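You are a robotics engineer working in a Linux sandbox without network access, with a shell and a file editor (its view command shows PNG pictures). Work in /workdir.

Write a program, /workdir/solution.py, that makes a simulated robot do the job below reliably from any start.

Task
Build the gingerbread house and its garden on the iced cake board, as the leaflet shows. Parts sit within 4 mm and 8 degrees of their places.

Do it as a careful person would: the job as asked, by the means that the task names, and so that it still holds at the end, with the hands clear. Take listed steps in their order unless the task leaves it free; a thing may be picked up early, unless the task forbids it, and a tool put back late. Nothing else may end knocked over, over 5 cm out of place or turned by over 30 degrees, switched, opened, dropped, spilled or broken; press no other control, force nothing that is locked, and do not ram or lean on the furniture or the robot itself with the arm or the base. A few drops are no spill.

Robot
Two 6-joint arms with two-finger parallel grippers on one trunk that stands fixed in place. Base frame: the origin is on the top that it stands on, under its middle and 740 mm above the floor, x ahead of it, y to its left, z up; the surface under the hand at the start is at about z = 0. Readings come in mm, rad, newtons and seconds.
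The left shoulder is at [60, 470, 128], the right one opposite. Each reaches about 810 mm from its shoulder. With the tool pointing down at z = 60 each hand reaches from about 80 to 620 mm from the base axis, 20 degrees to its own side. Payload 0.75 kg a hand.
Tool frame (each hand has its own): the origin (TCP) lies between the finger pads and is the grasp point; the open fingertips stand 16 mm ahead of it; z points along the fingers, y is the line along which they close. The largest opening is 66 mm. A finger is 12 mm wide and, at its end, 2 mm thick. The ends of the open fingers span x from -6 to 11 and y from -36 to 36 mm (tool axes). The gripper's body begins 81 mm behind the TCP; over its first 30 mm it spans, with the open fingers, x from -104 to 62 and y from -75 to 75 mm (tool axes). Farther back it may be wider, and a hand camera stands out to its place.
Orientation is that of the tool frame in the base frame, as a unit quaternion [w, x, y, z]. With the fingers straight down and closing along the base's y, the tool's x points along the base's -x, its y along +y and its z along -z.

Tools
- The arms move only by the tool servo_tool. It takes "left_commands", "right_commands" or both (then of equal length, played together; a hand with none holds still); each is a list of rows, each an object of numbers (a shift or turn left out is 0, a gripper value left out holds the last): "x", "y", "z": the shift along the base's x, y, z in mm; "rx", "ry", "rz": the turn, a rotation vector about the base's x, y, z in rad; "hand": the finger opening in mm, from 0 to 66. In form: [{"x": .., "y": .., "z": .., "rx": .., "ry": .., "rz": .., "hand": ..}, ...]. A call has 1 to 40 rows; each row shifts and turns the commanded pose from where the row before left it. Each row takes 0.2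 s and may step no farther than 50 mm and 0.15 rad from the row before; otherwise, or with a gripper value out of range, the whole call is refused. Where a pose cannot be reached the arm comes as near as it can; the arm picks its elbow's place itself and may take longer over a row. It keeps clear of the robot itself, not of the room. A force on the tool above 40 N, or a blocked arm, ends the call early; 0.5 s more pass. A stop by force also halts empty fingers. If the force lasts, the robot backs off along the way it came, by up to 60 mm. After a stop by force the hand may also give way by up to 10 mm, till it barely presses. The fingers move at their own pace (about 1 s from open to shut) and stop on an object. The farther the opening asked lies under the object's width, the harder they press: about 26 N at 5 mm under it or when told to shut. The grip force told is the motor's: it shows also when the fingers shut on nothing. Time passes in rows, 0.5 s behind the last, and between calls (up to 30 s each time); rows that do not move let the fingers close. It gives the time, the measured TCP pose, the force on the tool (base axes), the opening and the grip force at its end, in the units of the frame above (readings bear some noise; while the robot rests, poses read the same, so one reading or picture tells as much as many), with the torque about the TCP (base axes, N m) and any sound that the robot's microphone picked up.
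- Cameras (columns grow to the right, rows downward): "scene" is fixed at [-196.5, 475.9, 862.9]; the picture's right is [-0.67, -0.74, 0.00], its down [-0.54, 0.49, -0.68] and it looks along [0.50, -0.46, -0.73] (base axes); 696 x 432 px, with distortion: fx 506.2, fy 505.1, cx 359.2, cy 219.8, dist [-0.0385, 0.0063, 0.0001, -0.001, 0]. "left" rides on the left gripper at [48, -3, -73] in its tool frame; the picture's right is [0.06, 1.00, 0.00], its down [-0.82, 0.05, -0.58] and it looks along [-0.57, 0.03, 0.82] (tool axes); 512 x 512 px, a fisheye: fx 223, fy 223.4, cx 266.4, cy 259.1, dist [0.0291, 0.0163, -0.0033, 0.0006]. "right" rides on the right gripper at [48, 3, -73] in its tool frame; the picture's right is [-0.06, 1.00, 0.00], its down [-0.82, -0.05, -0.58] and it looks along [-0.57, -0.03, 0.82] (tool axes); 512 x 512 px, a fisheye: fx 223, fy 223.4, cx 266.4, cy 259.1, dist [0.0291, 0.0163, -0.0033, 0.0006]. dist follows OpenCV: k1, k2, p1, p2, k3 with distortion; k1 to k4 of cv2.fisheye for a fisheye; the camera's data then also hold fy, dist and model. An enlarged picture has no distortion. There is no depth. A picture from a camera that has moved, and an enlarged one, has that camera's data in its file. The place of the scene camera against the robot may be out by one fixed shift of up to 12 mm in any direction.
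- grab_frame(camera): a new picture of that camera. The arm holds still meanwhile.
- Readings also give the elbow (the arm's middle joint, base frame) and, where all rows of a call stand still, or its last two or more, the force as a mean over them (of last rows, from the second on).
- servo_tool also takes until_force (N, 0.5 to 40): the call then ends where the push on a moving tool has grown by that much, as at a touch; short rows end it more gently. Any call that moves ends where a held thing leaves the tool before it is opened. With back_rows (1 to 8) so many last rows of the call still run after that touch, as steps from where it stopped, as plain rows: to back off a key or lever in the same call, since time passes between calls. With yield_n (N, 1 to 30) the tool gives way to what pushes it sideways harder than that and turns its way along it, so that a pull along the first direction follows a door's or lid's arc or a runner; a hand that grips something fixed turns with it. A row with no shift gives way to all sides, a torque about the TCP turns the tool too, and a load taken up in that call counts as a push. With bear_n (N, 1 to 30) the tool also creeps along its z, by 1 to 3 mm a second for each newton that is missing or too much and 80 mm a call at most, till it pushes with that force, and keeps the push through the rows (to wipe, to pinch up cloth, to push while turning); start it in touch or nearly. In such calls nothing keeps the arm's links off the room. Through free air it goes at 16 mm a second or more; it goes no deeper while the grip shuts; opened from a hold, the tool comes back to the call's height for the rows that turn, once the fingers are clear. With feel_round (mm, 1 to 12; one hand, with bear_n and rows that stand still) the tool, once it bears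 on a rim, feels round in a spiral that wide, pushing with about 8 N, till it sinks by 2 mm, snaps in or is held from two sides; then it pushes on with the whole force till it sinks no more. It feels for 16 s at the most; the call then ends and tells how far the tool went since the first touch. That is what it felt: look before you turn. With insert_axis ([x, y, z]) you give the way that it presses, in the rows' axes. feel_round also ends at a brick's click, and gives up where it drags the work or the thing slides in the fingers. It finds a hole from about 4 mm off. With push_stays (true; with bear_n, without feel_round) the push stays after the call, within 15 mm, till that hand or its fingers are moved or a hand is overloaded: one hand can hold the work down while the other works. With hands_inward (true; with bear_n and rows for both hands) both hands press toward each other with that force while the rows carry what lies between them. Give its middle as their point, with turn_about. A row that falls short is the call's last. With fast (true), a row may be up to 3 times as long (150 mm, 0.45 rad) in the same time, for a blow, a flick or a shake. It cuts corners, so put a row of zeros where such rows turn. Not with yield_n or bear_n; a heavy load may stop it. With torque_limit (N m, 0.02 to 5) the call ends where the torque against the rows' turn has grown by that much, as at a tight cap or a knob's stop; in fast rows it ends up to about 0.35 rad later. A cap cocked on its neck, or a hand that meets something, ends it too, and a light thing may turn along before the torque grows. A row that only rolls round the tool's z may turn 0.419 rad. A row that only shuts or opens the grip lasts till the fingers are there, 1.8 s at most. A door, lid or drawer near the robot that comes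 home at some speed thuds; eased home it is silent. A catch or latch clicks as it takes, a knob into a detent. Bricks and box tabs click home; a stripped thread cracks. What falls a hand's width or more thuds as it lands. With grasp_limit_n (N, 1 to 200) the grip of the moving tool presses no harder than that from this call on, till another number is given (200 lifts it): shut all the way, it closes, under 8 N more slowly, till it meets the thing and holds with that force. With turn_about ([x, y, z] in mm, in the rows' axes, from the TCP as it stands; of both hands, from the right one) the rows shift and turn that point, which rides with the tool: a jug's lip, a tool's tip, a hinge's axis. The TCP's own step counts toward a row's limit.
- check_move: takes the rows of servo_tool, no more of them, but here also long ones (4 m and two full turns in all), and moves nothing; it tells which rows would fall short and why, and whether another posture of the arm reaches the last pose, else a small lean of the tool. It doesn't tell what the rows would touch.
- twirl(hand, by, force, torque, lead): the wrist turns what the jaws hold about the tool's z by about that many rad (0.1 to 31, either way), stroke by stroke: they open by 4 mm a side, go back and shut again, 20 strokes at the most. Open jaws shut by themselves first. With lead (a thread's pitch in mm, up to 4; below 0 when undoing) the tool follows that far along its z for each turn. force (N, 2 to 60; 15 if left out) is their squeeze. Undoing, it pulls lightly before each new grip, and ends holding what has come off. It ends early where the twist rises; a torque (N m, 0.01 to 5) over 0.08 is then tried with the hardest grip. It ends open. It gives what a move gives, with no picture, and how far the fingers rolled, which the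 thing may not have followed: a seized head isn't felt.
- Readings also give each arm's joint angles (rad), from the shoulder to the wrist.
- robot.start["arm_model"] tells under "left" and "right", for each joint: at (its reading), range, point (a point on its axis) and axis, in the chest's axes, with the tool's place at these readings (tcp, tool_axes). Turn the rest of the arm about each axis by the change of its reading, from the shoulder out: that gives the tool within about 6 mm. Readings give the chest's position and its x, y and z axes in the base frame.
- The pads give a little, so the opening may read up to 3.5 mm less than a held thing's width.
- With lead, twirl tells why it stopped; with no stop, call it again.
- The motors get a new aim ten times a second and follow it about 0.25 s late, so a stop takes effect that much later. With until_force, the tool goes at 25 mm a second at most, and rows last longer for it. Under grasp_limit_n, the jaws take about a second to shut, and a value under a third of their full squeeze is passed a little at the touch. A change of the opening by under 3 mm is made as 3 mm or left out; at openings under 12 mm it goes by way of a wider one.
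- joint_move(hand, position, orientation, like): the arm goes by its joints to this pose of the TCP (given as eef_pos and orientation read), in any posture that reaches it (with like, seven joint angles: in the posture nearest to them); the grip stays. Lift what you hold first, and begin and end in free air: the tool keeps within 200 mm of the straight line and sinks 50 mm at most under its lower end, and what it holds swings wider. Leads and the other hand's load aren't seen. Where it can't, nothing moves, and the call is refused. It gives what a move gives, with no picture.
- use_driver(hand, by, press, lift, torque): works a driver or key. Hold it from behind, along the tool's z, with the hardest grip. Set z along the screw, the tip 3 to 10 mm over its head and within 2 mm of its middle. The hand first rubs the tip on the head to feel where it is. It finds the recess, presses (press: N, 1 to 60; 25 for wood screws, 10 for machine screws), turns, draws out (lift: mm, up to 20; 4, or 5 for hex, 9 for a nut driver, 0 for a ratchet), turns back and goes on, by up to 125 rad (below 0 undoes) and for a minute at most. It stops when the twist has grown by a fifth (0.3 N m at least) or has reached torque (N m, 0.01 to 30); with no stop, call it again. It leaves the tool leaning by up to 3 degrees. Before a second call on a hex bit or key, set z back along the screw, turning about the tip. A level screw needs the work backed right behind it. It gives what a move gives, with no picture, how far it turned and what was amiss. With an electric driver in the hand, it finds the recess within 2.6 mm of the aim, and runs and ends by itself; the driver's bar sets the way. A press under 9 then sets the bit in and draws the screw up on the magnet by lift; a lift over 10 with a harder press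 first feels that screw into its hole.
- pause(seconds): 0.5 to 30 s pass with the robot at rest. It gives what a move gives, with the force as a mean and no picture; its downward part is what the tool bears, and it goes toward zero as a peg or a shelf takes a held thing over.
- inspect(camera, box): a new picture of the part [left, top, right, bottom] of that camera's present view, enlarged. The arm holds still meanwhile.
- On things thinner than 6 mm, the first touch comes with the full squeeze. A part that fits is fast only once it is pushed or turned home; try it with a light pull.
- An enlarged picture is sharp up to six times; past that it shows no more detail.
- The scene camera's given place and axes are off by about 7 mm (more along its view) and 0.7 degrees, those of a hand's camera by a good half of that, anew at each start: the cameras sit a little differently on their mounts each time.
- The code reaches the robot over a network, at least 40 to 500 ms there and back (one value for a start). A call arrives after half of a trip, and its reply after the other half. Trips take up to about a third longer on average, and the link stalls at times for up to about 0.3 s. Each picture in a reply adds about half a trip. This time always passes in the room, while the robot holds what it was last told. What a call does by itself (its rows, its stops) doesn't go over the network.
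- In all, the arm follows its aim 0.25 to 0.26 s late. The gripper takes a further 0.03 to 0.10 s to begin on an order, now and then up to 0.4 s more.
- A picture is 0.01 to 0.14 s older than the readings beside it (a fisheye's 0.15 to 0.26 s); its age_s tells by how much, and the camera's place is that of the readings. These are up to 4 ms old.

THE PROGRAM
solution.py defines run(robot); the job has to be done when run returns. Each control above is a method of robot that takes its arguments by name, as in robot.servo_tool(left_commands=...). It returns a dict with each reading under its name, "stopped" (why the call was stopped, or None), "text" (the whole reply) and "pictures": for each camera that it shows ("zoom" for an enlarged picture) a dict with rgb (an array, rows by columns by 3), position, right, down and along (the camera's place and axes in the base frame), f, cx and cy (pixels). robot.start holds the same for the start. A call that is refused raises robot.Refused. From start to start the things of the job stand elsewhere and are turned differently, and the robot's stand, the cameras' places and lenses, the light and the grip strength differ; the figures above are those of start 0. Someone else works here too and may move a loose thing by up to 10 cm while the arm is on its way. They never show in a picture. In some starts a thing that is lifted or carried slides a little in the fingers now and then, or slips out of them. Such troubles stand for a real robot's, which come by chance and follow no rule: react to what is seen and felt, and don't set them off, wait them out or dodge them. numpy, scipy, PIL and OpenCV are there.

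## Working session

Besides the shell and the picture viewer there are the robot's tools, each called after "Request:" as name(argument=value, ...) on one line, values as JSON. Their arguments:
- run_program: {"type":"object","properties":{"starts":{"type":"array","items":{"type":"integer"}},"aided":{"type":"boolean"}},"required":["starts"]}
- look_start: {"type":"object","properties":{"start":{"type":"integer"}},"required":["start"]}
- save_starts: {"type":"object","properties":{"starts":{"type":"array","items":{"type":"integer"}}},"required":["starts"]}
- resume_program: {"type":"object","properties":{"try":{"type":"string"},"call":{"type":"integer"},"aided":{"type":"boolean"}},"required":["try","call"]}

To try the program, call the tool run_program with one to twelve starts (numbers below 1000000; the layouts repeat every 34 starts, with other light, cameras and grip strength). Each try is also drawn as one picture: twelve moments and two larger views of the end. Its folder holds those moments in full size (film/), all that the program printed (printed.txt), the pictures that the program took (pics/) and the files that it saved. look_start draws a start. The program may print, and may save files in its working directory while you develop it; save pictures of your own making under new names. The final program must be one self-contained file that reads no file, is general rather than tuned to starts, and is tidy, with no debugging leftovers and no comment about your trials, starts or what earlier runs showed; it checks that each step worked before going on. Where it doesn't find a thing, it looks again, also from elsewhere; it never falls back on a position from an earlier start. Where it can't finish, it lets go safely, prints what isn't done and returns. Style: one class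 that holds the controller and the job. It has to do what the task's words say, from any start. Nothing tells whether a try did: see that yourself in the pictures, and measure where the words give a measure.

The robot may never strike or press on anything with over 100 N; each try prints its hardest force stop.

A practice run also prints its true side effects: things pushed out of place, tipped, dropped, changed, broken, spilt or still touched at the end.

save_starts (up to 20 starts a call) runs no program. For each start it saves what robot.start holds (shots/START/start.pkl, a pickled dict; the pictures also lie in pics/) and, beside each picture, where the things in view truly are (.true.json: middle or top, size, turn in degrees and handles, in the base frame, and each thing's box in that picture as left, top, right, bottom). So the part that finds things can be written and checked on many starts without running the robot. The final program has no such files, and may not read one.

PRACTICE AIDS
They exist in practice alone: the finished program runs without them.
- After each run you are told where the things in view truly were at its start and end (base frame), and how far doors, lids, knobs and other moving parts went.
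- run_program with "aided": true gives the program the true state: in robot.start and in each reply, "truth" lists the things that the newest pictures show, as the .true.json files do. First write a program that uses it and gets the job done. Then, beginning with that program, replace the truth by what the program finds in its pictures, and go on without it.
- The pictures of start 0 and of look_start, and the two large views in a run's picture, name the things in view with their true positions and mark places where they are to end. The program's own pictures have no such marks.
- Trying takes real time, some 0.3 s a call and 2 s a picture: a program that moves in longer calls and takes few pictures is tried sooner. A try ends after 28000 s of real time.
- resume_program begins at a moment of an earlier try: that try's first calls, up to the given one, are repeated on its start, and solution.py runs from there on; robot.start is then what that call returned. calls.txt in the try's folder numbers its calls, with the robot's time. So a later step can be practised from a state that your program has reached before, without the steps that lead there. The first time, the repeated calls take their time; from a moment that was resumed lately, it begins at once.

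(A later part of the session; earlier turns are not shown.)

```bash
cd /workdir; cat src/vision.py src/kit.py
```

```text
from geo import *

# ---------------------------------------------------------------- pictures

BLUE, WHITE, GINGER, COCOA, GREEN, RED, YELLOW, STRIPED, BLACK, WOOD, OTHER = range(11)


def as_view(picture, tint=(1.0, 1.0, 1.0)):
    """A picture with its camera's lens and its pose as it was read, with the colour cast taken out."""
    axes = np.stack([picture['right'], picture['down'], picture['along']], 1)
    u, _, v = np.linalg.svd(axes)
    model = picture.get('model', 'pinhole')
    return Record(raw=np.asarray(picture['rgb']), rgb=np.asarray(picture['rgb'], np.float32) / np.float32(tint),
                  read=frame(picture['position'], u @ v), model=model, f=float(picture['f']),
                  fy=float(picture.get('fy', picture['f'])), cx=picture['cx'] - 0.5, cy=picture['cy'] - 0.5,
                  dist=np.array(picture.get('dist', [0.0] * 5), float), masks={})


def white_of(pixels):
    """The colour cast and brightness of a camera, from pixels of which the bright grey ones show white things."""
    pixels = np.asarray(pixels, float).reshape(-1, 3)
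    pale = pixels[(pixels.min(1) > 90) & (pixels.max(1) < 1.3 * pixels.min(1))]
    unclipped = pale[pale.max(1) < 252]
    if len(unclipped) < 20:
        return np.ones(3)
    cast_of_light = np.median(unclipped / unclipped[:, 1:2], axis=0)
    return cast_of_light * np.percentile(pale[:, 1], 70) / 215


def ramp(values, low, high):
    return np.clip((values - low) / (high - low), 0, 1)


def likeness(view, colour):
    """How much each pixel looks like one of the kit's colours, from 0 to 1."""
    if colour not in view.masks:
        r, g, b = np.moveaxis(cv2.GaussianBlur(view.rgb, (0, 0), 0.8) + 6, -1, 0)
        warm, deep, top = np.log(r / g), np.log(g / b), np.maximum(r, g)
        view.masks[colour] = {
            BLUE: lambda: ramp(-warm - deep, 0.09, 0.22) * ramp(b, 35, 50),
            WHITE: lambda: ramp(np.abs(warm + deep), 0.36, 0.2) * ramp(np.abs(warm), 0.2, 0.1) * ramp(g, 70, 100),
            GINGER: lambda: ramp(warm, 0.33, 0.48) * ramp(deep, 0.05, 0.2),
            COCOA: lambda: ramp(warm, 0.14, 0.28) * ramp(top, 150, 115) * ramp(warm - deep, -0.08, 0.06),
            GREEN: lambda: ramp(-warm, 0.03, 0.2) * ramp(deep, 0.1, 0.25),
            RED: lambda: ramp(warm - 1.5 * deep.clip(0), 0.3, 0.6) * ramp(r, 50, 70),
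            YELLOW: lambda: ramp(deep, 0.7, 1.0) * ramp(warm, 0.55, 0.42),
            STRIPED: lambda: ramp(deep, 0.24, 0.12) * ramp(top, 50, 70),
            BLACK: lambda: ramp(top, 85, 60) * ramp(np.abs(warm), 0.22, 0.14) * ramp(np.abs(deep), 0.3, 0.2),
            WOOD: lambda: ramp(deep, 0.12, 0.24) * ramp(warm, -0.05, 0.03) * ramp(warm, 0.45, 0.33),
        }[colour]().astype(np.float32)
    return view.masks[colour]


def first_met(things, origin, rays):
    """Depth, colour and thing's number of what each ray meets first."""
    depth, colour, which = np.full(len(rays), np.inf), np.full(len(rays), OTHER), np.full(len(rays), -1)
    for k, thing in enumerate(things):
        d, piece = cast(thing.body, thing.T, origin, rays)
        nearer = d < depth
        depth[nearer], colour[nearer], which[nearer] = d[nearer], thing.body.colours[piece[nearer]], k
    return depth, colour, which


def white_in(view, thing, things):
    """The camera's white, from the pixels that show a thing's white pieces."""
    pixels = block(np.arange(40, 470, 4), np.arange(40, 470, 4), [0])[:, :2]
    _, colour, which = first_met(things, view.T[:3, 3], unproject(view, pixels) @ view.T[:3, :3].T)
    own = (colour == WHITE) & np.array([each is thing for each in things])[which]
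    return white_of(view.raw[pixels[own, 1].astype(int), pixels[own, 0].astype(int)])


def outline(view, thing, things, spacing=4.0, margin=2.5):
    """Points on the visible outline of a thing, with their outward directions and the colours on both sides."""
    eye = view.T[:3, 3]
    points, out, piece = rim(thing.body, thing.T, eye, spacing / view.f)
    world = carry(thing.T, points)
    local = carry(inverse(view.T), world)
    pixels = project(view, local)
    reach = np.linalg.norm(local, axis=1)
    height, width = view.rgb.shape[:2]
    keep = (local[:, 2] > 0.4 * reach) & (pixels > 3).all(1) & (pixels < [width - 4, height - 4]).all(1)
    keep &= thing.body.colours[piece] != OTHER
    points, out, piece, world, reach = points[keep], out[keep], piece[keep], world[keep], reach[keep]
    aside = out @ thing.T[:3, :3].T * (reach / view.f)[:, None]
    rays = unit(np.vstack([world, world - margin * aside, world + 0.3 * aside, world + margin * aside]) - eye)
    depth, colour, which = (a.reshape(4, -1) for a in first_met(things, eye, rays))
    own = thing.body.colours[piece]
    keep = (depth[0] > reach - 0.6) & (colour[1] == own) & (colour[2] == colour[3])
    keep &= depth[2:].min(0) > reach * (1 - 3 * margin / view.f) - 2
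    keep &= (colour[2] != own) | (depth[2] > reach + 6)
    return Record(view=view, thing=thing, points=points[keep], out=out[keep], inside=own[keep], outside=colour[2][keep])


def in_picture(line):
    """Pixels and outward normals of an outline's points."""
    view = line.view
    T = inverse(view.T) @ line.thing.T
    local = carry(T, line.points)
    pixels = project(view, local)
    along = project(view, local + 0.1 * unit(np.cross(local, line.out @ T[:3, :3].T))) - pixels
    normals = unit(along[:, ::-1] * [1, -1])
    outward = project(view, local + 0.1 * line.out @ T[:3, :3].T) - pixels
    return pixels, normals * np.sign((normals * outward).sum(1))[:, None]


def find_edges(line, reach):
    """Looks along each outline point's normal, up to reach pixels, for the edge of its colour."""
    view, half = line.view, 3
    pixels, normals = in_picture(line)
    count = len(pixels)
    steps = np.arange(-reach - 2 * half, reach + 2 * half + 1)
    path = pixels[:, None] + steps[:, None] * normals[:, None]
    across = 1.2 * (normals[:, ::-1] * [1, -1])[:, None]
    rgb = sum(sample(view.rgb, path + k * across) for k in (-1, 0, 1)) / 3
    like = np.zeros(path.shape[:2], np.float32)
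    for colour in np.unique(line.inside):
        like[line.inside == colour] = sample(likeness(view, colour), path[line.inside == colour])
    dark = sample(likeness(view, BLACK), path)

    def sides(values):
        inner = sum(values[:, half - k:values.shape[1] - half - k] for k in range(1, half + 1)) / half
        return inner, sum(values[:, half + k:values.shape[1] - half + k] for k in range(1, half + 1)) / half

    inner, outer = sides(like)
    mix = rgb - 0.6 * rgb.mean(-1, keepdims=True)
    before, after = sides(mix)
    contrast = np.linalg.norm(before - after, axis=-1)
    same = (line.inside == line.outside)[:, None]
    score = np.where(same, np.minimum(inner, outer) * ramp(contrast, 2, 14), inner - outer)
    score = np.nan_to_num(score * np.where((line.outside == BLACK)[:, None], 1, 1 - sides(dark)[1]))[:, half:-half]
    offsets = steps[2 * half:-2 * half]
    best = np.argmax(score * np.exp(-0.5 * (offsets / (reach + 1.0)) ** 2), axis=1)
    rows = np.arange(count)
    way = unit((before - after)[rows, best + half])
    slope = np.nan_to_num(-np.gradient((mix * way[:, None]).sum(-1), axis=1)).clip(0)
    slope = cv2.GaussianBlur(slope, (5, 1), 0.9) if count else slope
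    near = best[:, None] + 2 * half + np.arange(-2, 3)
    peak = near[rows, np.argmax(slope[rows[:, None], near], axis=1)]
    left, middle, right = (slope[rows, peak + k] for k in (-1, 0, 1))
    bend = 2 * middle - left - right
    line.found = (score[rows, best] > 0.35) & (middle >= left) & (middle >= right) & (bend > 1e-3)
    line.offsets = steps[peak] + 0.5 * (right - left) / np.maximum(bend, 1e-3)
    line.targets, line.normals = pixels + line.offsets[:, None] * normals, normals
    return line


def pixel_rates(view, world):
    """How the pixels of points move as the points move along the outer axes."""
    local = carry(inverse(view.T), world)
    return np.stack([project(view, local + 0.05 * axis) - project(view, local - 0.05 * axis)
                     for axis in view.T[:3, :3]], -1) / 0.1


def stencil(view, thing, things, widths=(2, 5, 9), limit=400):
    """Points just within and just around a thing's outline, with the colour that they have or lack."""
    line = outline(view, thing, things, spacing=3.0)
    keep = line.inside != line.outside
    eye, world = view.T[:3, 3], carry(thing.T, line.points[keep])
    aside = line.out[keep] @ thing.T[:3, :3].T * np.linalg.norm(world - eye, axis=1)[:, None] / view.f
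    steps = np.r_[widths, np.negative(widths)]
    points = (world + steps[:, None, None] * aside).reshape(-1, 3)
    colours, within = np.tile(line.inside[keep], len(steps)), np.repeat(steps < 0, len(world))
    met = first_met(things, eye, unit(points - eye))[1]
    chosen = np.nonzero((met == colours) == within)[0]
    chosen = np.random.default_rng(0).permutation(chosen)[:limit]
    within = within[chosen]
    weights = np.where(within, 1 / max(within.sum(), 8), -1 / max((~within).sum(), 8))
    return Record(view=view, points=points[chosen], colours=colours[chosen], weights=weights)


def agreement(marks, moved=None):
    """How well a stencil fits its picture, up to 1; moved holds its points for many poses."""
    pixels = project(marks.view, carry(inverse(marks.view.T), marks.points if moved is None else moved))
    total = np.zeros(pixels.shape[:-2])
    for colour in np.unique(marks.colours):
        own = marks.colours == colour
        total += np.nan_to_num(sample(likeness(marks.view, colour), pixels[..., own, :])) @ marks.weights[own]
    return total
from vision import *
from arm import *

# ---------------------------------------------------------------- the gripper

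PINCH = np.array([3.2, 0.0, 10.0])
FINGERS = [solid((BLACK, [np.r_[block((-1.8, 8.2), (-0.1, 1.6), [15]), block((-18.3, 17), (4.5, 21.6), [-30])] * flip]),
                 (OTHER, [np.r_[block((-18, 17), (5, 21), [-29]), block((-30, 31), (3, 27), (-41, -54)),
                                block((-21, 21), (4, 26), [-75])] * flip])) for flip in ([1, 1, 1], [1, -1, 1])]
PALM = solid((OTHER, [block((-24, 24), (-75, 75), (-75, -102)), block((24, 60), (-13, 13), (-72, -100)),
                      block((-104, -30), (-26, 26), (-91, -140)), block((-38, 38), (-38, 38), (-102, -240))]))
FOREARM_BODY = solid((OTHER, [block((-40, 300), (-42, 42), (-38, 38))]))
ROOM = placed(solid((OTHER, [block((-200, 700), (-700, 700), (-40, 0)), lathe([(62, 0), (62, 45), (35, 700)], sides=8),
                             plate([(470, 0), (700, 0), (700, 420)], 800, -50)])), np.eye(4))

# ---------------------------------------------------------------- the kit, in mm
# A biscuit's frame lies in the middle of its foot, with x along it and z up. A roof's frame lies under it.

THICK, ICING, TRAY = 6.65, 14.0, 10.0


def biscuits(*outlines):
    return [plate(outline, THICK) for outline in outlines]


def oblong(left, right, low, high):
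    return [(left, low), (right, low), (right, high), (left, high)]


def gable_body(doorway):
    sides = biscuits(oblong(36, 44, 0, 30.2), [(44, 0), (58, 0), (58, 50), (50.9, 57.1), (44, 64)],
                     [(50.9, 57.1), (58.7, 63.5), (64.3, 57.7), (58, 50)])
    sides += biscuits(oblong(13, 36, 0, doorway)) if doorway else []
    middle = biscuits([(-36, doorway), (36, doorway), (36, 72), (0, 108), (-36, 72)])
    return solid((GINGER, mirrored(sides) + middle))


def notched(half, height, notch, depth, flare):
    """A slab with two notches in its foot, where it crosses the gables."""
    inner, outer = 40 - notch, 40 + notch
    ends = biscuits([(outer + flare[0], 0), (half, 0), (half, depth), (outer, depth), (outer, flare[1])])
    middle = [(side * x, z) for x, z in ((inner - flare[0], 0), (inner, flare[1]), (inner, depth)) for side in (1, -1)]
    return mirrored(ends) + biscuits(middle, oblong(-half, half, depth, height))


def tree_body(split):
    sides = biscuits([(4.2, 0), (26.7, 0), (14.6, 24.2), (4.2, 24.2)],
                     [(4.2, 24.2), (21.6, 24.2), (9.5, 47.2), (4.2, 47.2)])
    if split:
        sides += biscuits([(4.2, 47.2), (15.6, 47.2), (6.9, 61.6), (4.2, 61.6)])
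        return solid((GREEN, mirrored(sides) + biscuits(oblong(-4.2, 4.2, 0, 31.6))))
    top = biscuits(oblong(-4.2, 4.2, 32.7, 47.2), [(-15.6, 47.2), (15.6, 47.2), (0, 73)])
    return solid((GREEN, mirrored(sides) + top))


def cane_body():
    bend = [(11.1 * (1 - np.cos(np.radians(a))), 55.9 + 11.1 * np.sin(np.radians(a)), a) for a in range(0, 181, 30)]
    rings = [carry(pose(x, 0, z, pitch=a), lathe([(3.9, 0)], sides=12))
             for x, z, a in [(0, 0, 0)] + bend + [(22.2, 52.3, 0)]]
    return solid((STRIPED, [np.r_[a, b] for a, b in zip(rings, rings[1:])]))


def board_body():
    def rail(x, y, yaw, offset, length):
        profile = [(0, 0), (4.25, 0), (4.25, 11.35), (3.75, 11.7), (1.5, 11.7), (0, 9.5)]
        return carry(pose(x, y, ICING, yaw) @ pose(offset), plate(profile, length))

    def rails(x, y, yaw, length):
        return [rail(x, y, yaw + side, 4.23, length) for side in (90, -90)]

    def stops(x, y, yaw, offset):
        return [rail(x, y, yaw + side, offset, 8.8) for side in (0, 180)]

    blue = rails(0, 85, 0, 61) + stops(0, 85, 0, 59.2) + stops(0, 5, 0, 59.2)
    blue += rails(-21, -25, 90, 16.7) + stops(-21, -25, 90, 13.1) + [lathe([(9, ICING), (9, ICING + 16.1)], 92, -40)]
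    blue += mirrored(rails(24, 5, 0, 13) + rails(80, -98, 0, 46.9) + stops(80, -98, 0, 33.2)
                     + rails(102, 34.5, 90, 11.5) + rails(102, 65.5, 90, 11.5) + stops(102, 50, 90, 28.1)
                     + [lathe([(10.5, ICING), (10.5, ICING + 16.2)], 26, -98)])
    path = [lathe([(7.15, ICING - 1), (7.15, ICING + 0.5)], x, -26 - 19 * k)
            for k, x in enumerate((-0.85, 4.35, 8.9, 5.7, -0.2))]
    return solid((BLUE, blue), (COCOA, path), (WHITE, [block((-138, 138), (-118, 118), (0, 10.5)),
                                                       block((-134, 134), (-114, 114), (1, ICING))]))


def across(points, yaws, width, cost=0.0, pitch=0.0):
    """Lines along which the fingers may close: through points, along the y axis turned by each yaw."""
    return [(pose(*point, yaw) @ pose(roll=pitch), width, cost) for point in points for yaw in yaws]


def faces(body, step, to_biscuit=np.eye(4)):
    """Lines through a biscuit's faces, a little within its rim."""
    grid = block(np.arange(-9, 10) * step, [0], np.arange(1, 110, step))
    ring = carry(pose(roll=90), lathe([(1, 0)], sides=12))
    covered = [(distances(body, carry(to_biscuit, (grid[:, None] + radius * ring).reshape(-1, 3)), 1) < 0)
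               .reshape(len(grid), -1).mean(1) for radius in (2.0, 5.5, 16.0)]
    return [(to_biscuit @ pose(*point), 7.0, 4 * (1 - share))
            for point, core, share, wide in zip(grid, *covered) if core == 1 and share > 0.55 and wide < 1]


def kind(body, lines, rests, holder=0, twin=True):
    """A sort of part: its body, where it can be pinched, how it can lie, and its holder's half length on a tray."""
    size = np.prod(body.highs - body.lows, axis=1)
    rests = [pose(z=-carry(T, body.corners)[:, 2].min()) @ T for T in rests]
    return Record(body=body, lines=lines, rests=rests, holder=holder, grasps=None, centre=size @ body.middles / size.sum(),
                  twins=[pose(), pose(yaw=180)] if twin else [pose()])


def make_kinds():
    flat = [pose(), pose(roll=90)]
    roof_frame = pose(0, -41.7, THICK / 2, roll=-90)
    window, doorway, pointed, split = gable_body(0), gable_body(47.8), tree_body(False), tree_body(True)
    wall = solid((GINGER, notched(57.8, 59.5, 4.23, 30.5, (2, 1.5))))
    slab = (GINGER, [carry(roof_frame, piece) for piece in notched(57.6, 83.4, 4.83, 13.9, (1.9, 3.7))])
    roof = solid(slab, (RED, [lathe([(8.6, THICK), (8.6, 16.4), (6.55, 22.8)], sides=14)]))
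    fence = solid((GINGER, biscuits(*[[(x, 0), (x + 16, 0), (x + 16, 25.5), (x + 8, 33.4), (x, 25.5)]
                                      for x in (-32, -16, 0, 16)])))
    arch = [(11.85 * np.cos(a), 31.2 + 12.15 * np.sin(a)) for a in np.linspace(0, np.pi, 9)]
    door = solid((COCOA, biscuits([(-11.85, 0), (11.85, 0)] + arch)))
    disc = lathe([(12.55, -3.4), (13.9, -2), (13.9, 2), (12.55, 3.4)], sides=24)
    lollipop = solid((YELLOW, [carry(pose(z=53.2, roll=90), disc)]), (WHITE, [lathe([(2.5, 0), (2.5, 40)], sides=10)]))
    chimney = solid((COCOA, mirrored([plate([(0, 13.2), (13.1, 0), (15.7, 0), (15.7, 34), (0, 34)], 21.6)])),
                    (WHITE, [block((-16.35, 16.35), (-11.35, 11.35), (34, 36.9))]))
    prongs = across([(51, 0, 38), (-51, 0, 38)], [90], 14, 3)
    boughs = across([(0, 0, 25)], [90], 43, 3) + across([(0, 0, 48)], [90], 31, 4)
    round_about = range(0, 180, 30)
    return {
        'window gable': kind(window, faces(window, 7) + prongs, flat, 33),
        'doorway gable': kind(doorway, faces(doorway, 7) + across([(35.5, 0, 24), (-35.5, 0, 24)], [90], 45, 3), flat, 33),
        'wall': kind(wall, faces(wall, 6.5) + across([(0, 0, 30)], [0], 60, 3, 90), flat, 33),
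        'door': kind(door, faces(door, 5) + across([(0, 0, 15), (0, 0, 28)], [90], 24, 2), flat, 9),
        'roof': kind(roof, across([(0, 0, 14)], round_about, 17.4) + across([(0, 0, 16.5)], round_about, 17.4, 1) + [
            (T, width, cost + 3) for T, width, cost in faces(solid(slab), 12.5, roof_frame @ pose(z=6))],
            [pose(), pose(roll=158), pose(roll=202)], twin=False),
        'chimney': kind(chimney, across([(0, 0, 24)], [0], 22) + across([(0, 0, 24)], [90], 32, 0.5)
                        + across([(9, 0, 16), (-9, 0, 16)], [0], 22, 1), flat + [pose(pitch=90), pose(roll=180)]),
        'split-top tree': kind(split, faces(split, 4.5) + boughs, flat, 22),
        'pointed tree': kind(pointed, faces(pointed, 4.5) + boughs, flat, 22),
        'fence': kind(fence, faces(fence, 4) + across([(8, 0, 17), (-8, 0, 17)], [0], 34, 3, 90), flat, 25),
        'lollipop': kind(lollipop, across([(0, 0, 53), (0, 0, 58)], [0], 7) + across([(0, 0, 53)], [90], 28, 2)
                         + across([(0, 0, 28)], round_about, 5, 2), [pose(), pose(roll=89)], 10),
        'cane': kind(cane_body(), across([(3.3, 0, 63.7), (11.1, 0, 67), (0, 0, 55)], [0], 8)
                     + across([(0, 0, 30), (0, 0, 45)], round_about, 8, 1.5), flat + [pose(roll=-90)], 11, twin=False)}


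# The leaflet's steps: the part, its place on the board, and the height over that place at which it first touches.
LEAFLET = ([('window gable', pose(0, 85, ICING), 11.7), ('doorway gable', pose(0, 5, ICING), 11.7)]
           + [('wall', pose(x, 45, ICING, 90), 72.0) for x in (40, -40)]
           + [('door', pose(-21, -25, ICING, 90), 11.7)]
           + [('roof', pose(31.1 * s, 45, ICING + 77.1, 90 * s, roll=45), 14.0) for s in (1, -1)]
           + [('chimney', pose(0, 67, ICING + 104.7), 8.0)]
           + [('split-top tree', pose(x, 50, ICING, 90), 11.7) for x in (102, -102)]
           + [('pointed tree', pose(x, 50, ICING), 61.8) for x in (102, -102)]
           + [('fence', pose(x, -98, ICING), 11.7) for x in (80, -80)]
           + [('lollipop', pose(92, -40, ICING), 16.2)]
           + [('cane', pose(26 * s, -98, ICING, 90 - 90 * s), 16.2) for s in (1, -1)])
```

```bash
cd /workdir; cat src/plan.py dev/devjob.py dev/main1.py dev/fake.py dev/lags.py; ls runs runs/011_start2 | head -120
```

```text
from kit import *

# ---------------------------------------------------------------- choosing grasps

OTHER_HAND = {'left': 'right', 'right': 'left'}
STAND_OFF, SPARE_OPENING, HAND_OVER_COST = 40.0, 14.0, 3.0
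FINGER_POINTS = np.vstack([block((-1.8, 3.2, 8.2), [0.7], [15]), block((-5, 2, 10), (1, 5), [6]),
                           block((-11, 13), [7], [-10]), block((-30, 31), [15], [-45])])


def hand_at(T, width):
    """The gripper's bodies at the tool pose T."""
    return [placed(body, T @ frame((0, y, 0), np.eye(3))) for body, y in zip(FINGERS + [PALM], (width / 2, -width / 2, 0))]


def opening(width):
    return min(width + SPARE_OPENING, 66.0)


def raised(T, height):
    return frame((0, 0, height), np.eye(3)) @ T


def backed(T, length):
    return T @ frame((0, 0, -length), np.eye(3))


def grasps(sort):
    """All tool poses, in the frame of a sort of part, at which the fingers can close on it, with their costs."""
    if sort.grasps is None:
        turns = np.array([pose(pitch=a) @ pose(yaw=b) @ pose(*-PINCH) for a in range(0, 360, 15) for b in (0, 180)])
        T = np.array([line[0] @ turns for line in sort.lines]).reshape(-1, 4, 4)
        width, cost = (np.repeat([line[k] for line in sort.lines], len(turns)) for k in (1, 2))
        steps = np.arange(0, 40, 2.0)
        behind = (T[:, None] @ np.c_[PINCH - steps[:, None] * [0, 0, 1], np.ones(len(steps))][..., None])[..., :3, 0]
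        depth = ((distances(sort.body, behind.reshape(-1, 3), 1) < 0).reshape(len(T), -1) * steps).max(1)
        cost = cost + (depth - 14).clip(0) / 8 + (8 - depth).clip(0) / 4
        sort.grasps = [Record(T=T[k], width=width[k], cost=cost[k], fits=None) for k in np.nonzero(depth <= 22)[0]]
    return sort.grasps


def fits(sort, grasp):
    """Whether the hand gets round the part, and shuts on it, without meeting it anywhere else."""
    if grasp.fits is None:
        part = [placed(sort.body, np.eye(4))]
        stages = [(0, grasp.width + 2)] + [(back, opening(grasp.width)) for back in (0, 15)]
        grasp.fits = all(clearance(hand_at(backed(grasp.T, back), width), part, 1, 0.7) >= 0.7 for back, width in stages)
    return grasp.fits


def strain(sort, part, tools, postures):
    """The cost of holding a part with the tool poses: by their tilt, the part's leverage and the joints' limits."""
    lever = (tools @ np.r_[PINCH, 1] - part @ np.r_[sort.centre, 1])[..., :2]
    room = np.min([leeway(q) for q in postures], axis=0)
    tilt = np.degrees(np.arccos(np.clip(-tools[..., 2, 2], -1, 1)))
    cost = (tilt / 40) ** 2 + np.hypot(1, np.linalg.norm(lever, axis=-1) / 10) - 1 + ((8 - room).clip(0) / 5) ** 2
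    return np.where(room > 1, cost, np.inf)


def crowding(room):
    return np.where(room >= 1.5, (8 - room) ** 2 / 14, np.inf)


def station(sort, part, rise, things, joints, choices, cost):
    """A pose at which a part is taken or left, straight up or down over rise, with each hand's costs there.

    How near the hand comes to other things is at first judged by a few points of its fingers."""
    tools = part @ np.array([grasp.T for grasp in choices])
    ways = (tools, raised(tools, rise), backed(tools, STAND_OFF))
    costs = {hand: cost + strain(sort, part, tools, [joints(hand, T) for T in ways]) for hand in SIDE}
    live = np.nonzero(np.isfinite(np.minimum(*costs.values())))[0]
    spans = np.array([(0, opening(choices[k].width) / 2, 0) for k in live]).reshape(-1, 1, 3)
    points = np.concatenate([(FINGER_POINTS + spans) * [1, side, 1] for side in (1, -1)], 1)
    points = (points @ tools[live, :3, :3].transpose(0, 2, 1) + tools[live, None, :3, 3]).reshape(-1, 3)
    room = np.full(len(choices), 8.0)
    for thing in things:
        apart = distances(thing.body, carry(inverse(thing.T), points), 8).reshape(len(live), 2 * len(FINGER_POINTS))
        room[live] = np.minimum(room[live], apart.min(1))
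    costs = {hand: costs[hand] + crowding(room) for hand in SIDE}
    return Record(sort=sort, part=part, rise=rise, things=things, choices=choices, costs=costs, room=room, checked=set())


def check_station(place, k):
    """Puts right a station's costs by how near the whole hand comes to other things; gives what that adds."""
    if k in place.checked:
        return 0.0
    grasp, room = place.choices[k], place.room[k]
    T = place.part @ grasp.T
    stages = [(backed(T, back), opening(grasp.width)) for back in (0, 15, STAND_OFF)]
    stages += [(raised(T, height), grasp.width) for height in np.linspace(0, place.rise, 4)[1:]]
    for T, width in stages:
        room = clearance(hand_at(T, width), place.things, room, 1.5) if room >= 1.5 else room
    more = crowding(room) - crowding(place.room[k]) if room >= 1.5 and fits(place.sort, grasp) else np.inf
    place.checked.add(k)
    for costs in place.costs.values():
        costs[k] += more
    return more


MID_AIR = np.array([pose(270, 0, 275, yaw, roll=roll) @ pose(pitch=pitch) for yaw in range(0, 360, 20)
                    for roll in (0, 45, 90, -45, -90) for pitch in range(0, 360, 20)])
HAND_BALLS = np.array([(3, 0, 11, 7), (0, 0, -12, 13), (0, 0, -48, 29), (42, 0, -86, 16), (-67, 0, -115, 32)])


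def meeting(sort, giver, given, taken, things, joints):
    """The cost and the part's pose for a hand-over from the giver's grasp to the other hand's."""
    room = 10.0
    for back in (0, 15):
        for a, b in ((given, taken), (taken, given)):
            room = clearance(hand_at(backed(a.T, back), opening(a.width)), hand_at(b.T, b.width), room, 4)
            if room < 4:
                return np.inf, None
    poses = MID_AIR @ frame(-(given.T[:3, 3] + taken.T[:3, 3]) / 2, np.eye(3))
    poses = poses[np.argsort(-SIDE[giver] * (poses @ (given.T[:, 2] - taken.T[:, 2]))[:, 1])[:400]]
    pairs = ((giver, given), (OTHER_HAND[giver], taken))
    costs = sum(strain(sort, poses, poses @ grasp.T, [joints(hand, backed(poses @ grasp.T, back)) for back in (0, 60)])
                for hand, grasp in pairs) / 2
    for k in np.argsort(costs)[:4]:
        bodies = [body for _, grasp in pairs for body in hand_at(poses[k] @ grasp.T, opening(grasp.width))]
        if np.isfinite(costs[k]) and clearance(bodies + [placed(sort.body, poses[k])], things, 20, 20) >= 20:
            return HAND_OVER_COST + costs[k] + (10 - room) ** 2 / 16, poses[k]
    return np.inf, None


def hand_over_bounds(choices):
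    """For each two grasps, about the least that a hand-over between them costs."""
    tools = np.array([grasp.T for grasp in choices])
    balls = (tools @ np.c_[HAND_BALLS[:, :3], np.ones(len(HAND_BALLS))].T)[:, :3].transpose(2, 0, 1)
    room = np.full((len(tools), len(tools)), 10.0)
    for a, first in zip(balls, HAND_BALLS[:, 3]):
        for b, second in zip(balls, HAND_BALLS[:, 3]):
            room = np.minimum(room, cdist(a, b) - first - second)
    facing = tools[:, :3, 2] @ tools[:, :3, 2].T
    return np.where((room > 2) & (facing < 0.4), HAND_OVER_COST + 1.5 - facing + (10 - room) ** 2 / 16, np.inf)


def plan_route(sort, source, goals, things, joints, held=None):
    """The cheapest way of a part from its source, or from the (hand, grasp) that holds it, to one of the goals.

    Sources and goals are (pose, rise, cost). Gives the legs, each with the hand, its grasp and the part's pose at its
    end, which is a hand-over in mid-air on all but the last leg; an empty list where there is no way.
    The graph of grasps begins with hopeful costs; those on its best path are worked out till that path holds."""
    choices = grasps(sort) + ([held[1]] if held else [])
    places = [station(sort, T, rise, things, joints, choices, cost) for T, rise, cost in goals + [source]]
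    start, own, swaps, met = places.pop(), np.array([grasp.cost for grasp in choices]), None, {}
    if held:
        start.costs = {hand: np.r_[np.full(len(own) - 1, np.inf), 0 if hand == held[0] else np.inf] for hand in SIDE}
        start.checked = {len(own) - 1}
    best, route = np.inf, []
    for patience in np.arange(0, 8, 0.01):
        paths = []
        for hand in SIDE:
            reached, trail = start.costs[hand] + own, []
            while len(trail) < 4:
                ends = reached + np.array([place.costs[hand] for place in places])
                paths.append((ends.min(), hand, *np.unravel_index(ends.argmin(), ends.shape), trail))
                live = np.nonzero(reached + HAND_OVER_COST + 2 < min(path[0] for path in paths))[0]
                if not len(live):
                    break
                swaps = swaps or dict(zip(SIDE, np.tile(hand_over_bounds(choices), (2, 1, 1))))
                steps = reached[live, None] + swaps[hand][live]
                reached, trail, hand = steps.min(0) + own, trail + [live[steps.argmin(0)]], OTHER_HAND[hand]
        bound, hand, goal, k, trail = min(paths, key=lambda path: path[0])
        if best <= bound + patience:
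            break
        legs = [Record(hand=hand, k=k, end=places[goal].part)]
        for earlier in trail[::-1]:
            legs.insert(0, Record(hand=OTHER_HAND[legs[0].hand], k=earlier[legs[0].k]))
        cost = bound + check_station(start, legs[0].k) + check_station(places[goal], k)
        for leg in legs[1:]:
            own[leg.k] += 0 if fits(sort, choices[leg.k]) else np.inf
            cost += 0 if np.isfinite(own[leg.k]) else np.inf
        for leg, later in zip(legs, legs[1:]):
            key = (leg.hand, leg.k, later.k)
            if key not in met and np.isfinite(cost):
                more, met[key] = meeting(sort, leg.hand, choices[leg.k], choices[later.k], things, joints)
                cost, swaps[leg.hand][key[1:]] = cost + more - swaps[leg.hand][key[1:]], more
            leg.end = met.get(key)
        if cost < best:
            best, route = cost, [Record(hand=leg.hand, grasp=choices[leg.k], end=leg.end, cost=cost) for leg in legs]
    return route


# ---------------------------------------------------------------- ways through the air, and places to look from

JOINT_LEVERS = np.array([650.0, 650.0, 500.0, 260.0, 300.0, 130.0])
REST = {hand: backward(hand, pose(330, -385 * side, 265) @ DOWN) for hand, side in SIDE.items()}


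def lifted(q, height):
    """A posture in which the shoulder alone has raised the tool by about height."""
    return q - [0, height / 550, 0, 0, 0, 0]


def find_way(hand, start, end, bodies, things, margin=14.0):
    """Postures from start to end between which bodies(q), the arm and its load, keep clear of things; or None."""
    def room(q):
        return clearance(bodies(q), things, 40.0)

    def passable(a, b):
        length, done = np.linalg.norm((b - a) * JOINT_LEVERS), 0.0
        while done < length:
            q = a + (b - a) * done / length
            need = min(margin, *(least + 0.15 * np.linalg.norm((q - tip) * JOINT_LEVERS) for tip, least, _ in tips))
            spare = room(q) - need
            if spare < 0 or leeway(q) < min(0, *(slack - 0.5 for _, _, slack in tips)):
                return False
            done += spare + max(need, 0) / 2 + 2
        return True

    tips = [(q, room(q) - 1.5, leeway(q)) for q in (start, end)]
    nodes = [start, end, REST[hand], lifted(REST[hand], 90)]
    for q in (start, end):
        nodes += [lifted(q, height) for height in (40, 90, 160, 240)] + [backward(hand, backed(forward(hand, q), 70))]
        nodes += [np.r_[lifted(q, 160)[:3], REST[hand][3:5], q[5]], np.r_[REST[hand][:3], q[3:]]]
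    lengths = cdist(nodes * JOINT_LEVERS, nodes * JOINT_LEVERS) + 40
    good = set()
    while True:
        total, before = dijkstra(lengths, indices=0, return_predecessors=True)
        if not np.isfinite(total[1]):
            return None
        path = [1]
        while path[0] != 0:
            path.insert(0, before[path[0]])
        for a, b in sorted(set(zip(path, path[1:])) - good):
            if not passable(nodes[a], nodes[b]):
                lengths[a, b] = lengths[b, a] = np.inf
                break
            good.add((a, b))
        else:
            return [nodes[k] for k in path[1:]]


def sighting(eye, target, mount, slants=(20, 8)):
    """Tool poses whose camera lies at eye and sees the target beside the fingers, slant degrees off their way."""
    way = target - eye
    facing = pose(*eye, np.degrees(np.arctan2(way[1], way[0])), np.degrees(np.arccos(unit(way)[2])))
    return np.array([facing @ pose(yaw=spin) @ pose(pitch=slant) @ pose(*-mount[:3, 3])
                     for slant in slants for spin in range(0, 360, 30)])


def vantage_points(marks, things, other_eye=None):
    """Places around some marks, best first by how near and unhidden they are, and by how they add to another eye."""
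    centre = marks.mean(0)
    ways = np.array([pose(yaw=around, pitch=-up)[:3, 0] for up in (15, 28, 42, 58, 75) for around in range(0, 360, 15)])
    free = np.array([first_met(things, mark, ways)[0] for mark in marks])
    worth = 1.0 if other_eye is None else 0.1 + np.linalg.norm(np.cross(ways, unit(other_eye - centre)), axis=1) ** 2
    places = [((free[:, k] > reach).mean() ** 2 * share / np.sqrt(reach), k, reach)
              for k, share in enumerate(worth * np.ones(len(ways))) for reach in (170, 220, 280, 350)]
    return [centre + ways[k] * reach for score, k, reach in sorted(places, reverse=True) if score > 0.003]
import pickle,time,traceback,os
NAMES={'gingerbread wall':'wall','gingerbread roof':'roof','split-top tree biscuit':'split-top tree','pointed tree biscuit':'pointed tree','gingerbread fence':'fence','candy cane':'cane','chocolate door biscuit':'door'}
class Count:
    def __init__(s,robot): s.r=robot; s.start=robot.start; s.Refused=robot.Refused; s.n=0; s.pics=0; s.last=robot.start; s.truth=robot.start.get('truth'); s.rows=[]
    def __getattr__(s,n):
        def f(**k):
            r=getattr(s.r,n)(**k); s.n+=1; s.pics+=bool(r.get('pictures')); s.last=r
            if r.get('pictures'): s.truth=r.get('truth')
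            s.rows.append((n,k,{a:(b if a!='pictures' else {c:{x:y for x,y in p.items() if x!='rgb'} for c,p in (b or {}).items()}) for a,b in r.items() if a!='text'}))
            return r
        return f
LOG=open('log.txt','w'); T0=time.time()
import faulthandler,signal
def watchdog(seconds):
    faulthandler.dump_traceback_later(seconds+30,exit=True,file=LOG)
    def ring(*a): raise KeyboardInterrupt('watchdog')
    try: signal.signal(signal.SIGALRM,ring); signal.alarm(seconds)
    except ValueError: pass
np.set_printoptions(precision=2,suppress=True,linewidth=200,legacy='1.25')
def say(self,*a):
    if a[0]=='text':
        a=[l for l in a[1] if l.strip()]
        if not a: return
    print('[%d %ds]'%(self.robot.n,time.time()-T0),*a,file=LOG,flush=True)
def name_of(self,t): return getattr(t,'name','board' if t is self.board else 'finger')
def seen(self,views,thing,quality,lines,before):
    g=gap(before,thing.T); 
    self.say('  see',''.join(v.hand.name[0] for v in views),name_of(self,thing),'q%.2f'%quality,['%d/%d %.2f'%(l.found.sum(),len(l.found),np.median(np.abs(l.offsets[l.found])) if l.found.any() else 9) for l in lines],'moved',g[:3].round(1),np.degrees(g[3:]).round(1))
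    for v in views:
        if not hasattr(v,'n'): v.n=self.robot.n-(len(views)-1-[x is v for x in views].index(True)); v.im=np.ascontiguousarray(v.raw[:,:,::-1])
        ls=[l for l in lines if l.view is v] or [outline(v,thing,self.in_sight(v.hand))]
        for l in ls:
            if not len(l.points): continue
            for k,p in enumerate(in_picture(l)[0]):
                ok=hasattr(l,'found') and l.found[k]
                cv2.circle(v.im,tuple(np.round(p*16).astype(int)),14,(0,220,0) if ok else (255,0,255) if lines else (0,0,255),-1,cv2.LINE_AA,4)
        cv2.imwrite('v%04d%s.jpg'%(v.n,v.hand.name[0]),v.im)
Builder.say=say; Builder.seen=seen
def aided_setup(b):
    tr=b.robot.start['truth']
    for h in b.hands.values(): b.take_command(h)
    t=[x for x in tr if 'board' in x['name']][0]
    for t2 in tr:
        n=NAMES.get(t2['name'],t2['name'])
        if n in b.kinds:
            T=pose(*t2['centre'][:2],10 if n!='roof' else max(0,t2['centre'][2]-12),t2['yaw'])
            if n=='cane': T=T@pose(-11)
            b.add_part(n,T,spread(2,2,1,1,1,1) if n not in('cane','roof') else spread(2,2,2,3,3,4)); h=b.kinds[n].holder
            if h: b.fixtures.append(placed(solid((OTHER,[block((-h,h),(-9,9) if h not in(10,11) else (-h,h),(-10,12.5 if h not in (10,11) else 17))])),T))
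    b.board=add_node(b.belief,None,pose(*t['centre'][:2],0,t['yaw']),spread(2,2,.5,.2,.2,1),body=board_body())
    for h in b.hands.values(): b.rest(h)
    for h in b.hands.values(): b.calibrate(h)
    for h in b.hands.values(): b.say(h.name,np.degrees(h.arm.local),gap(h.mount,h.camera.local)*[1,1,1,57,57,57])
def run(robot):
    watchdog(600); robot=Count(robot); b=Builder(robot)
    try:
        aided_setup(b)
        for name,place,entry in LEAFLET[:5]:
            c=[p for p in b.parts if p.name==name and p.goal is None]
            if c: b.put(c[0],place,entry)
    except BaseException as e:
        traceback.print_exc(file=LOG); print('FAILED',repr(e))
    print(robot.n,'calls',robot.pics,'pics',round(time.time()-T0),'s'); LOG.flush(); signal.alarm(0); pickle.dump(robot.rows,open('rows.pkl','wb'))
"""kinematic stand-in robot, no pictures of worth: only to catch hangs and crashes"""
import sys,pickle,signal,faulthandler,os
sys.path[:0]=['/workdir']
os.makedirs('/workdir/tmp/fake',exist_ok=True); os.chdir('/workdir/tmp/fake')
faulthandler.dump_traceback_later(int(sys.argv[2]),exit=True)
import solution as S, numpy as np, json
from solution import *
s=int(sys.argv[1]); st=pickle.load(open(f'/workdir/shots/{s}/start.pkl','rb')); tr={}
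for c in ('scene','left','right'):
    d=json.load(open(f'/workdir/shots/{s}/pics/000_{c}.true.json'))
    for t in (d if isinstance(d,list) else d['things']): tr[(t['name'],tuple(t['centre']))]=t
st['truth']=list(tr.values())
class R:
    Refused=KeyError; start=st
    def __init__(s): s.T={h:read_pose(st,h) for h in SIDE}; s.w={h:66. for h in SIDE}; s.M={h:inverse(s.T[h])@as_view(st['pictures'][h]).read for h in SIDE}
    def reply(s):
        r={'stopped':None,'text':''}
        for h in SIDE:
            x,y,z,w=Rotation.from_matrix(s.T[h][:3,:3]).as_quat(); r.update({h+'_eef_pos':s.T[h][:3,3],h+'_orientation':[w,x,y,z],h+'_width':s.w[h]})
        return r
    def joint_move(s,hand,position,orientation,like): s.T[hand]=read_pose({'a_eef_pos':position,'a_orientation':orientation},'a'); return s.reply()
    def servo_tool(s,**k):
        for h in SIDE:
            for row in k.get(h+'_commands',[]): s.T[h]=nudged(s.T[h],np.array([row.get(a,0) for a in ROW_KEYS],float)); s.w[h]=max(row.get('hand',s.w[h]),6)
        return s.reply()
    def grab_frame(s,camera,box=None):
        C=s.T[camera]@s.M[camera]; p=dict(st['pictures'][camera],position=C[:3,3],right=C[:3,0],down=C[:3,1],along=C[:3,2]); return {'pictures':{camera:p,'zoom':p},'stopped':None}
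    inspect=grab_frame
S.watchdog=lambda s:None
def measure(self,views,thing,least=0.4): return 0.9
S.Builder.measure=measure; S.friction_lag=lambda *a:np.zeros(6); S.white_in=lambda *a:np.ones(3)
S.run(R())
from dv import *
from job import friction_lag
def series(run,h):
    R=pickle.load(open(f'/workdir/runs/{run}/rows.pkl','rb')); cmd=None; S=[]
    for i,(n,k,r) in enumerate(R):
        if n=='joint_move' and k['hand']==h:
            q=k['orientation']; cmd=frame(k['position'],Rotation.from_quat(list(q[1:])+[q[0]]).as_matrix())
        if n=='servo_tool' and h+'_commands' in k:
            path=[]
            for row in k[h+'_commands']: cmd=nudged(cmd,np.array([row.get(a,0) for a in ('x','y','z','rx','ry','rz')],float)); path.append(backward(h,cmd))
            S.append(Record(i=i+1,path=np.degrees(path),qc=np.degrees(path[-1]),qm=np.degrees(backward(h,qpose(r,h))),qj=np.degrees(np.delete(r[h+'_joint angles'],2)),F=np.array(r[h+'_ft_force']),t=r['clock'],r=r))
    return S
if __name__=='__main__':
    S=series(sys.argv[1],sys.argv[2]); p=S[0]
    for s in S:
        if int(sys.argv[3])<=s.i<=int(sys.argv[4]): print(s.i,len(s.path),'dq',(s.qm-p.qm).round(2),'lag',(s.qm-s.qc).round(2),s.F,round(s.t-p.t,1))
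        p=s
runs:
002_start1
003_start0
004_start0
005_start0
006_start17
006_start19
006_start2
007_start17
007_start19
007_start2
008_start3
009_start16
010_start2
011_start2

runs/011_start2:
calls.txt
film
film.png
log.txt
pics
printed.txt
rows.pkl
solution.py
v0006l.jpg
v0008l.jpg
v0010l.jpg
v0013l.jpg
v0015l.jpg
v0018l.jpg
v0020l.jpg
v0024l.jpg
v0027l.jpg
v0030r.jpg
v0032r.jpg
v0034r.jpg
v0037r.jpg
v0039r.jpg
v0042r.jpg
v0044r.jpg
v0048r.jpg
v0051r.jpg
v0055l.jpg
v0058l.jpg
v0068l.jpg
v0068r.jpg
v0075l.jpg
v0075r.jpg
v0089l.jpg
v0089r.jpg
v0094l.jpg
v0097l.jpg
v0108l.jpg
v0108r.jpg
v0113l.jpg
v0113r.jpg
v0127l.jpg
v0127r.jpg
v0133l.jpg
v0136l.jpg
v0147l.jpg
v0147r.jpg
v0151l.jpg
v0151r.jpg
v0158l.jpg
v0158r.jpg
v0164l.jpg
v0164r.jpg
v0168l.jpg
v0168r.jpg
v0176l.jpg
v0176r.jpg
v0189l.jpg
v0189r.jpg
v0194l.jpg
v0194r.jpg
v0202l.jpg
v0202r.jpg
v0210l.jpg
v0210r.jpg
v0217l.jpg
v0217r.jpg
```

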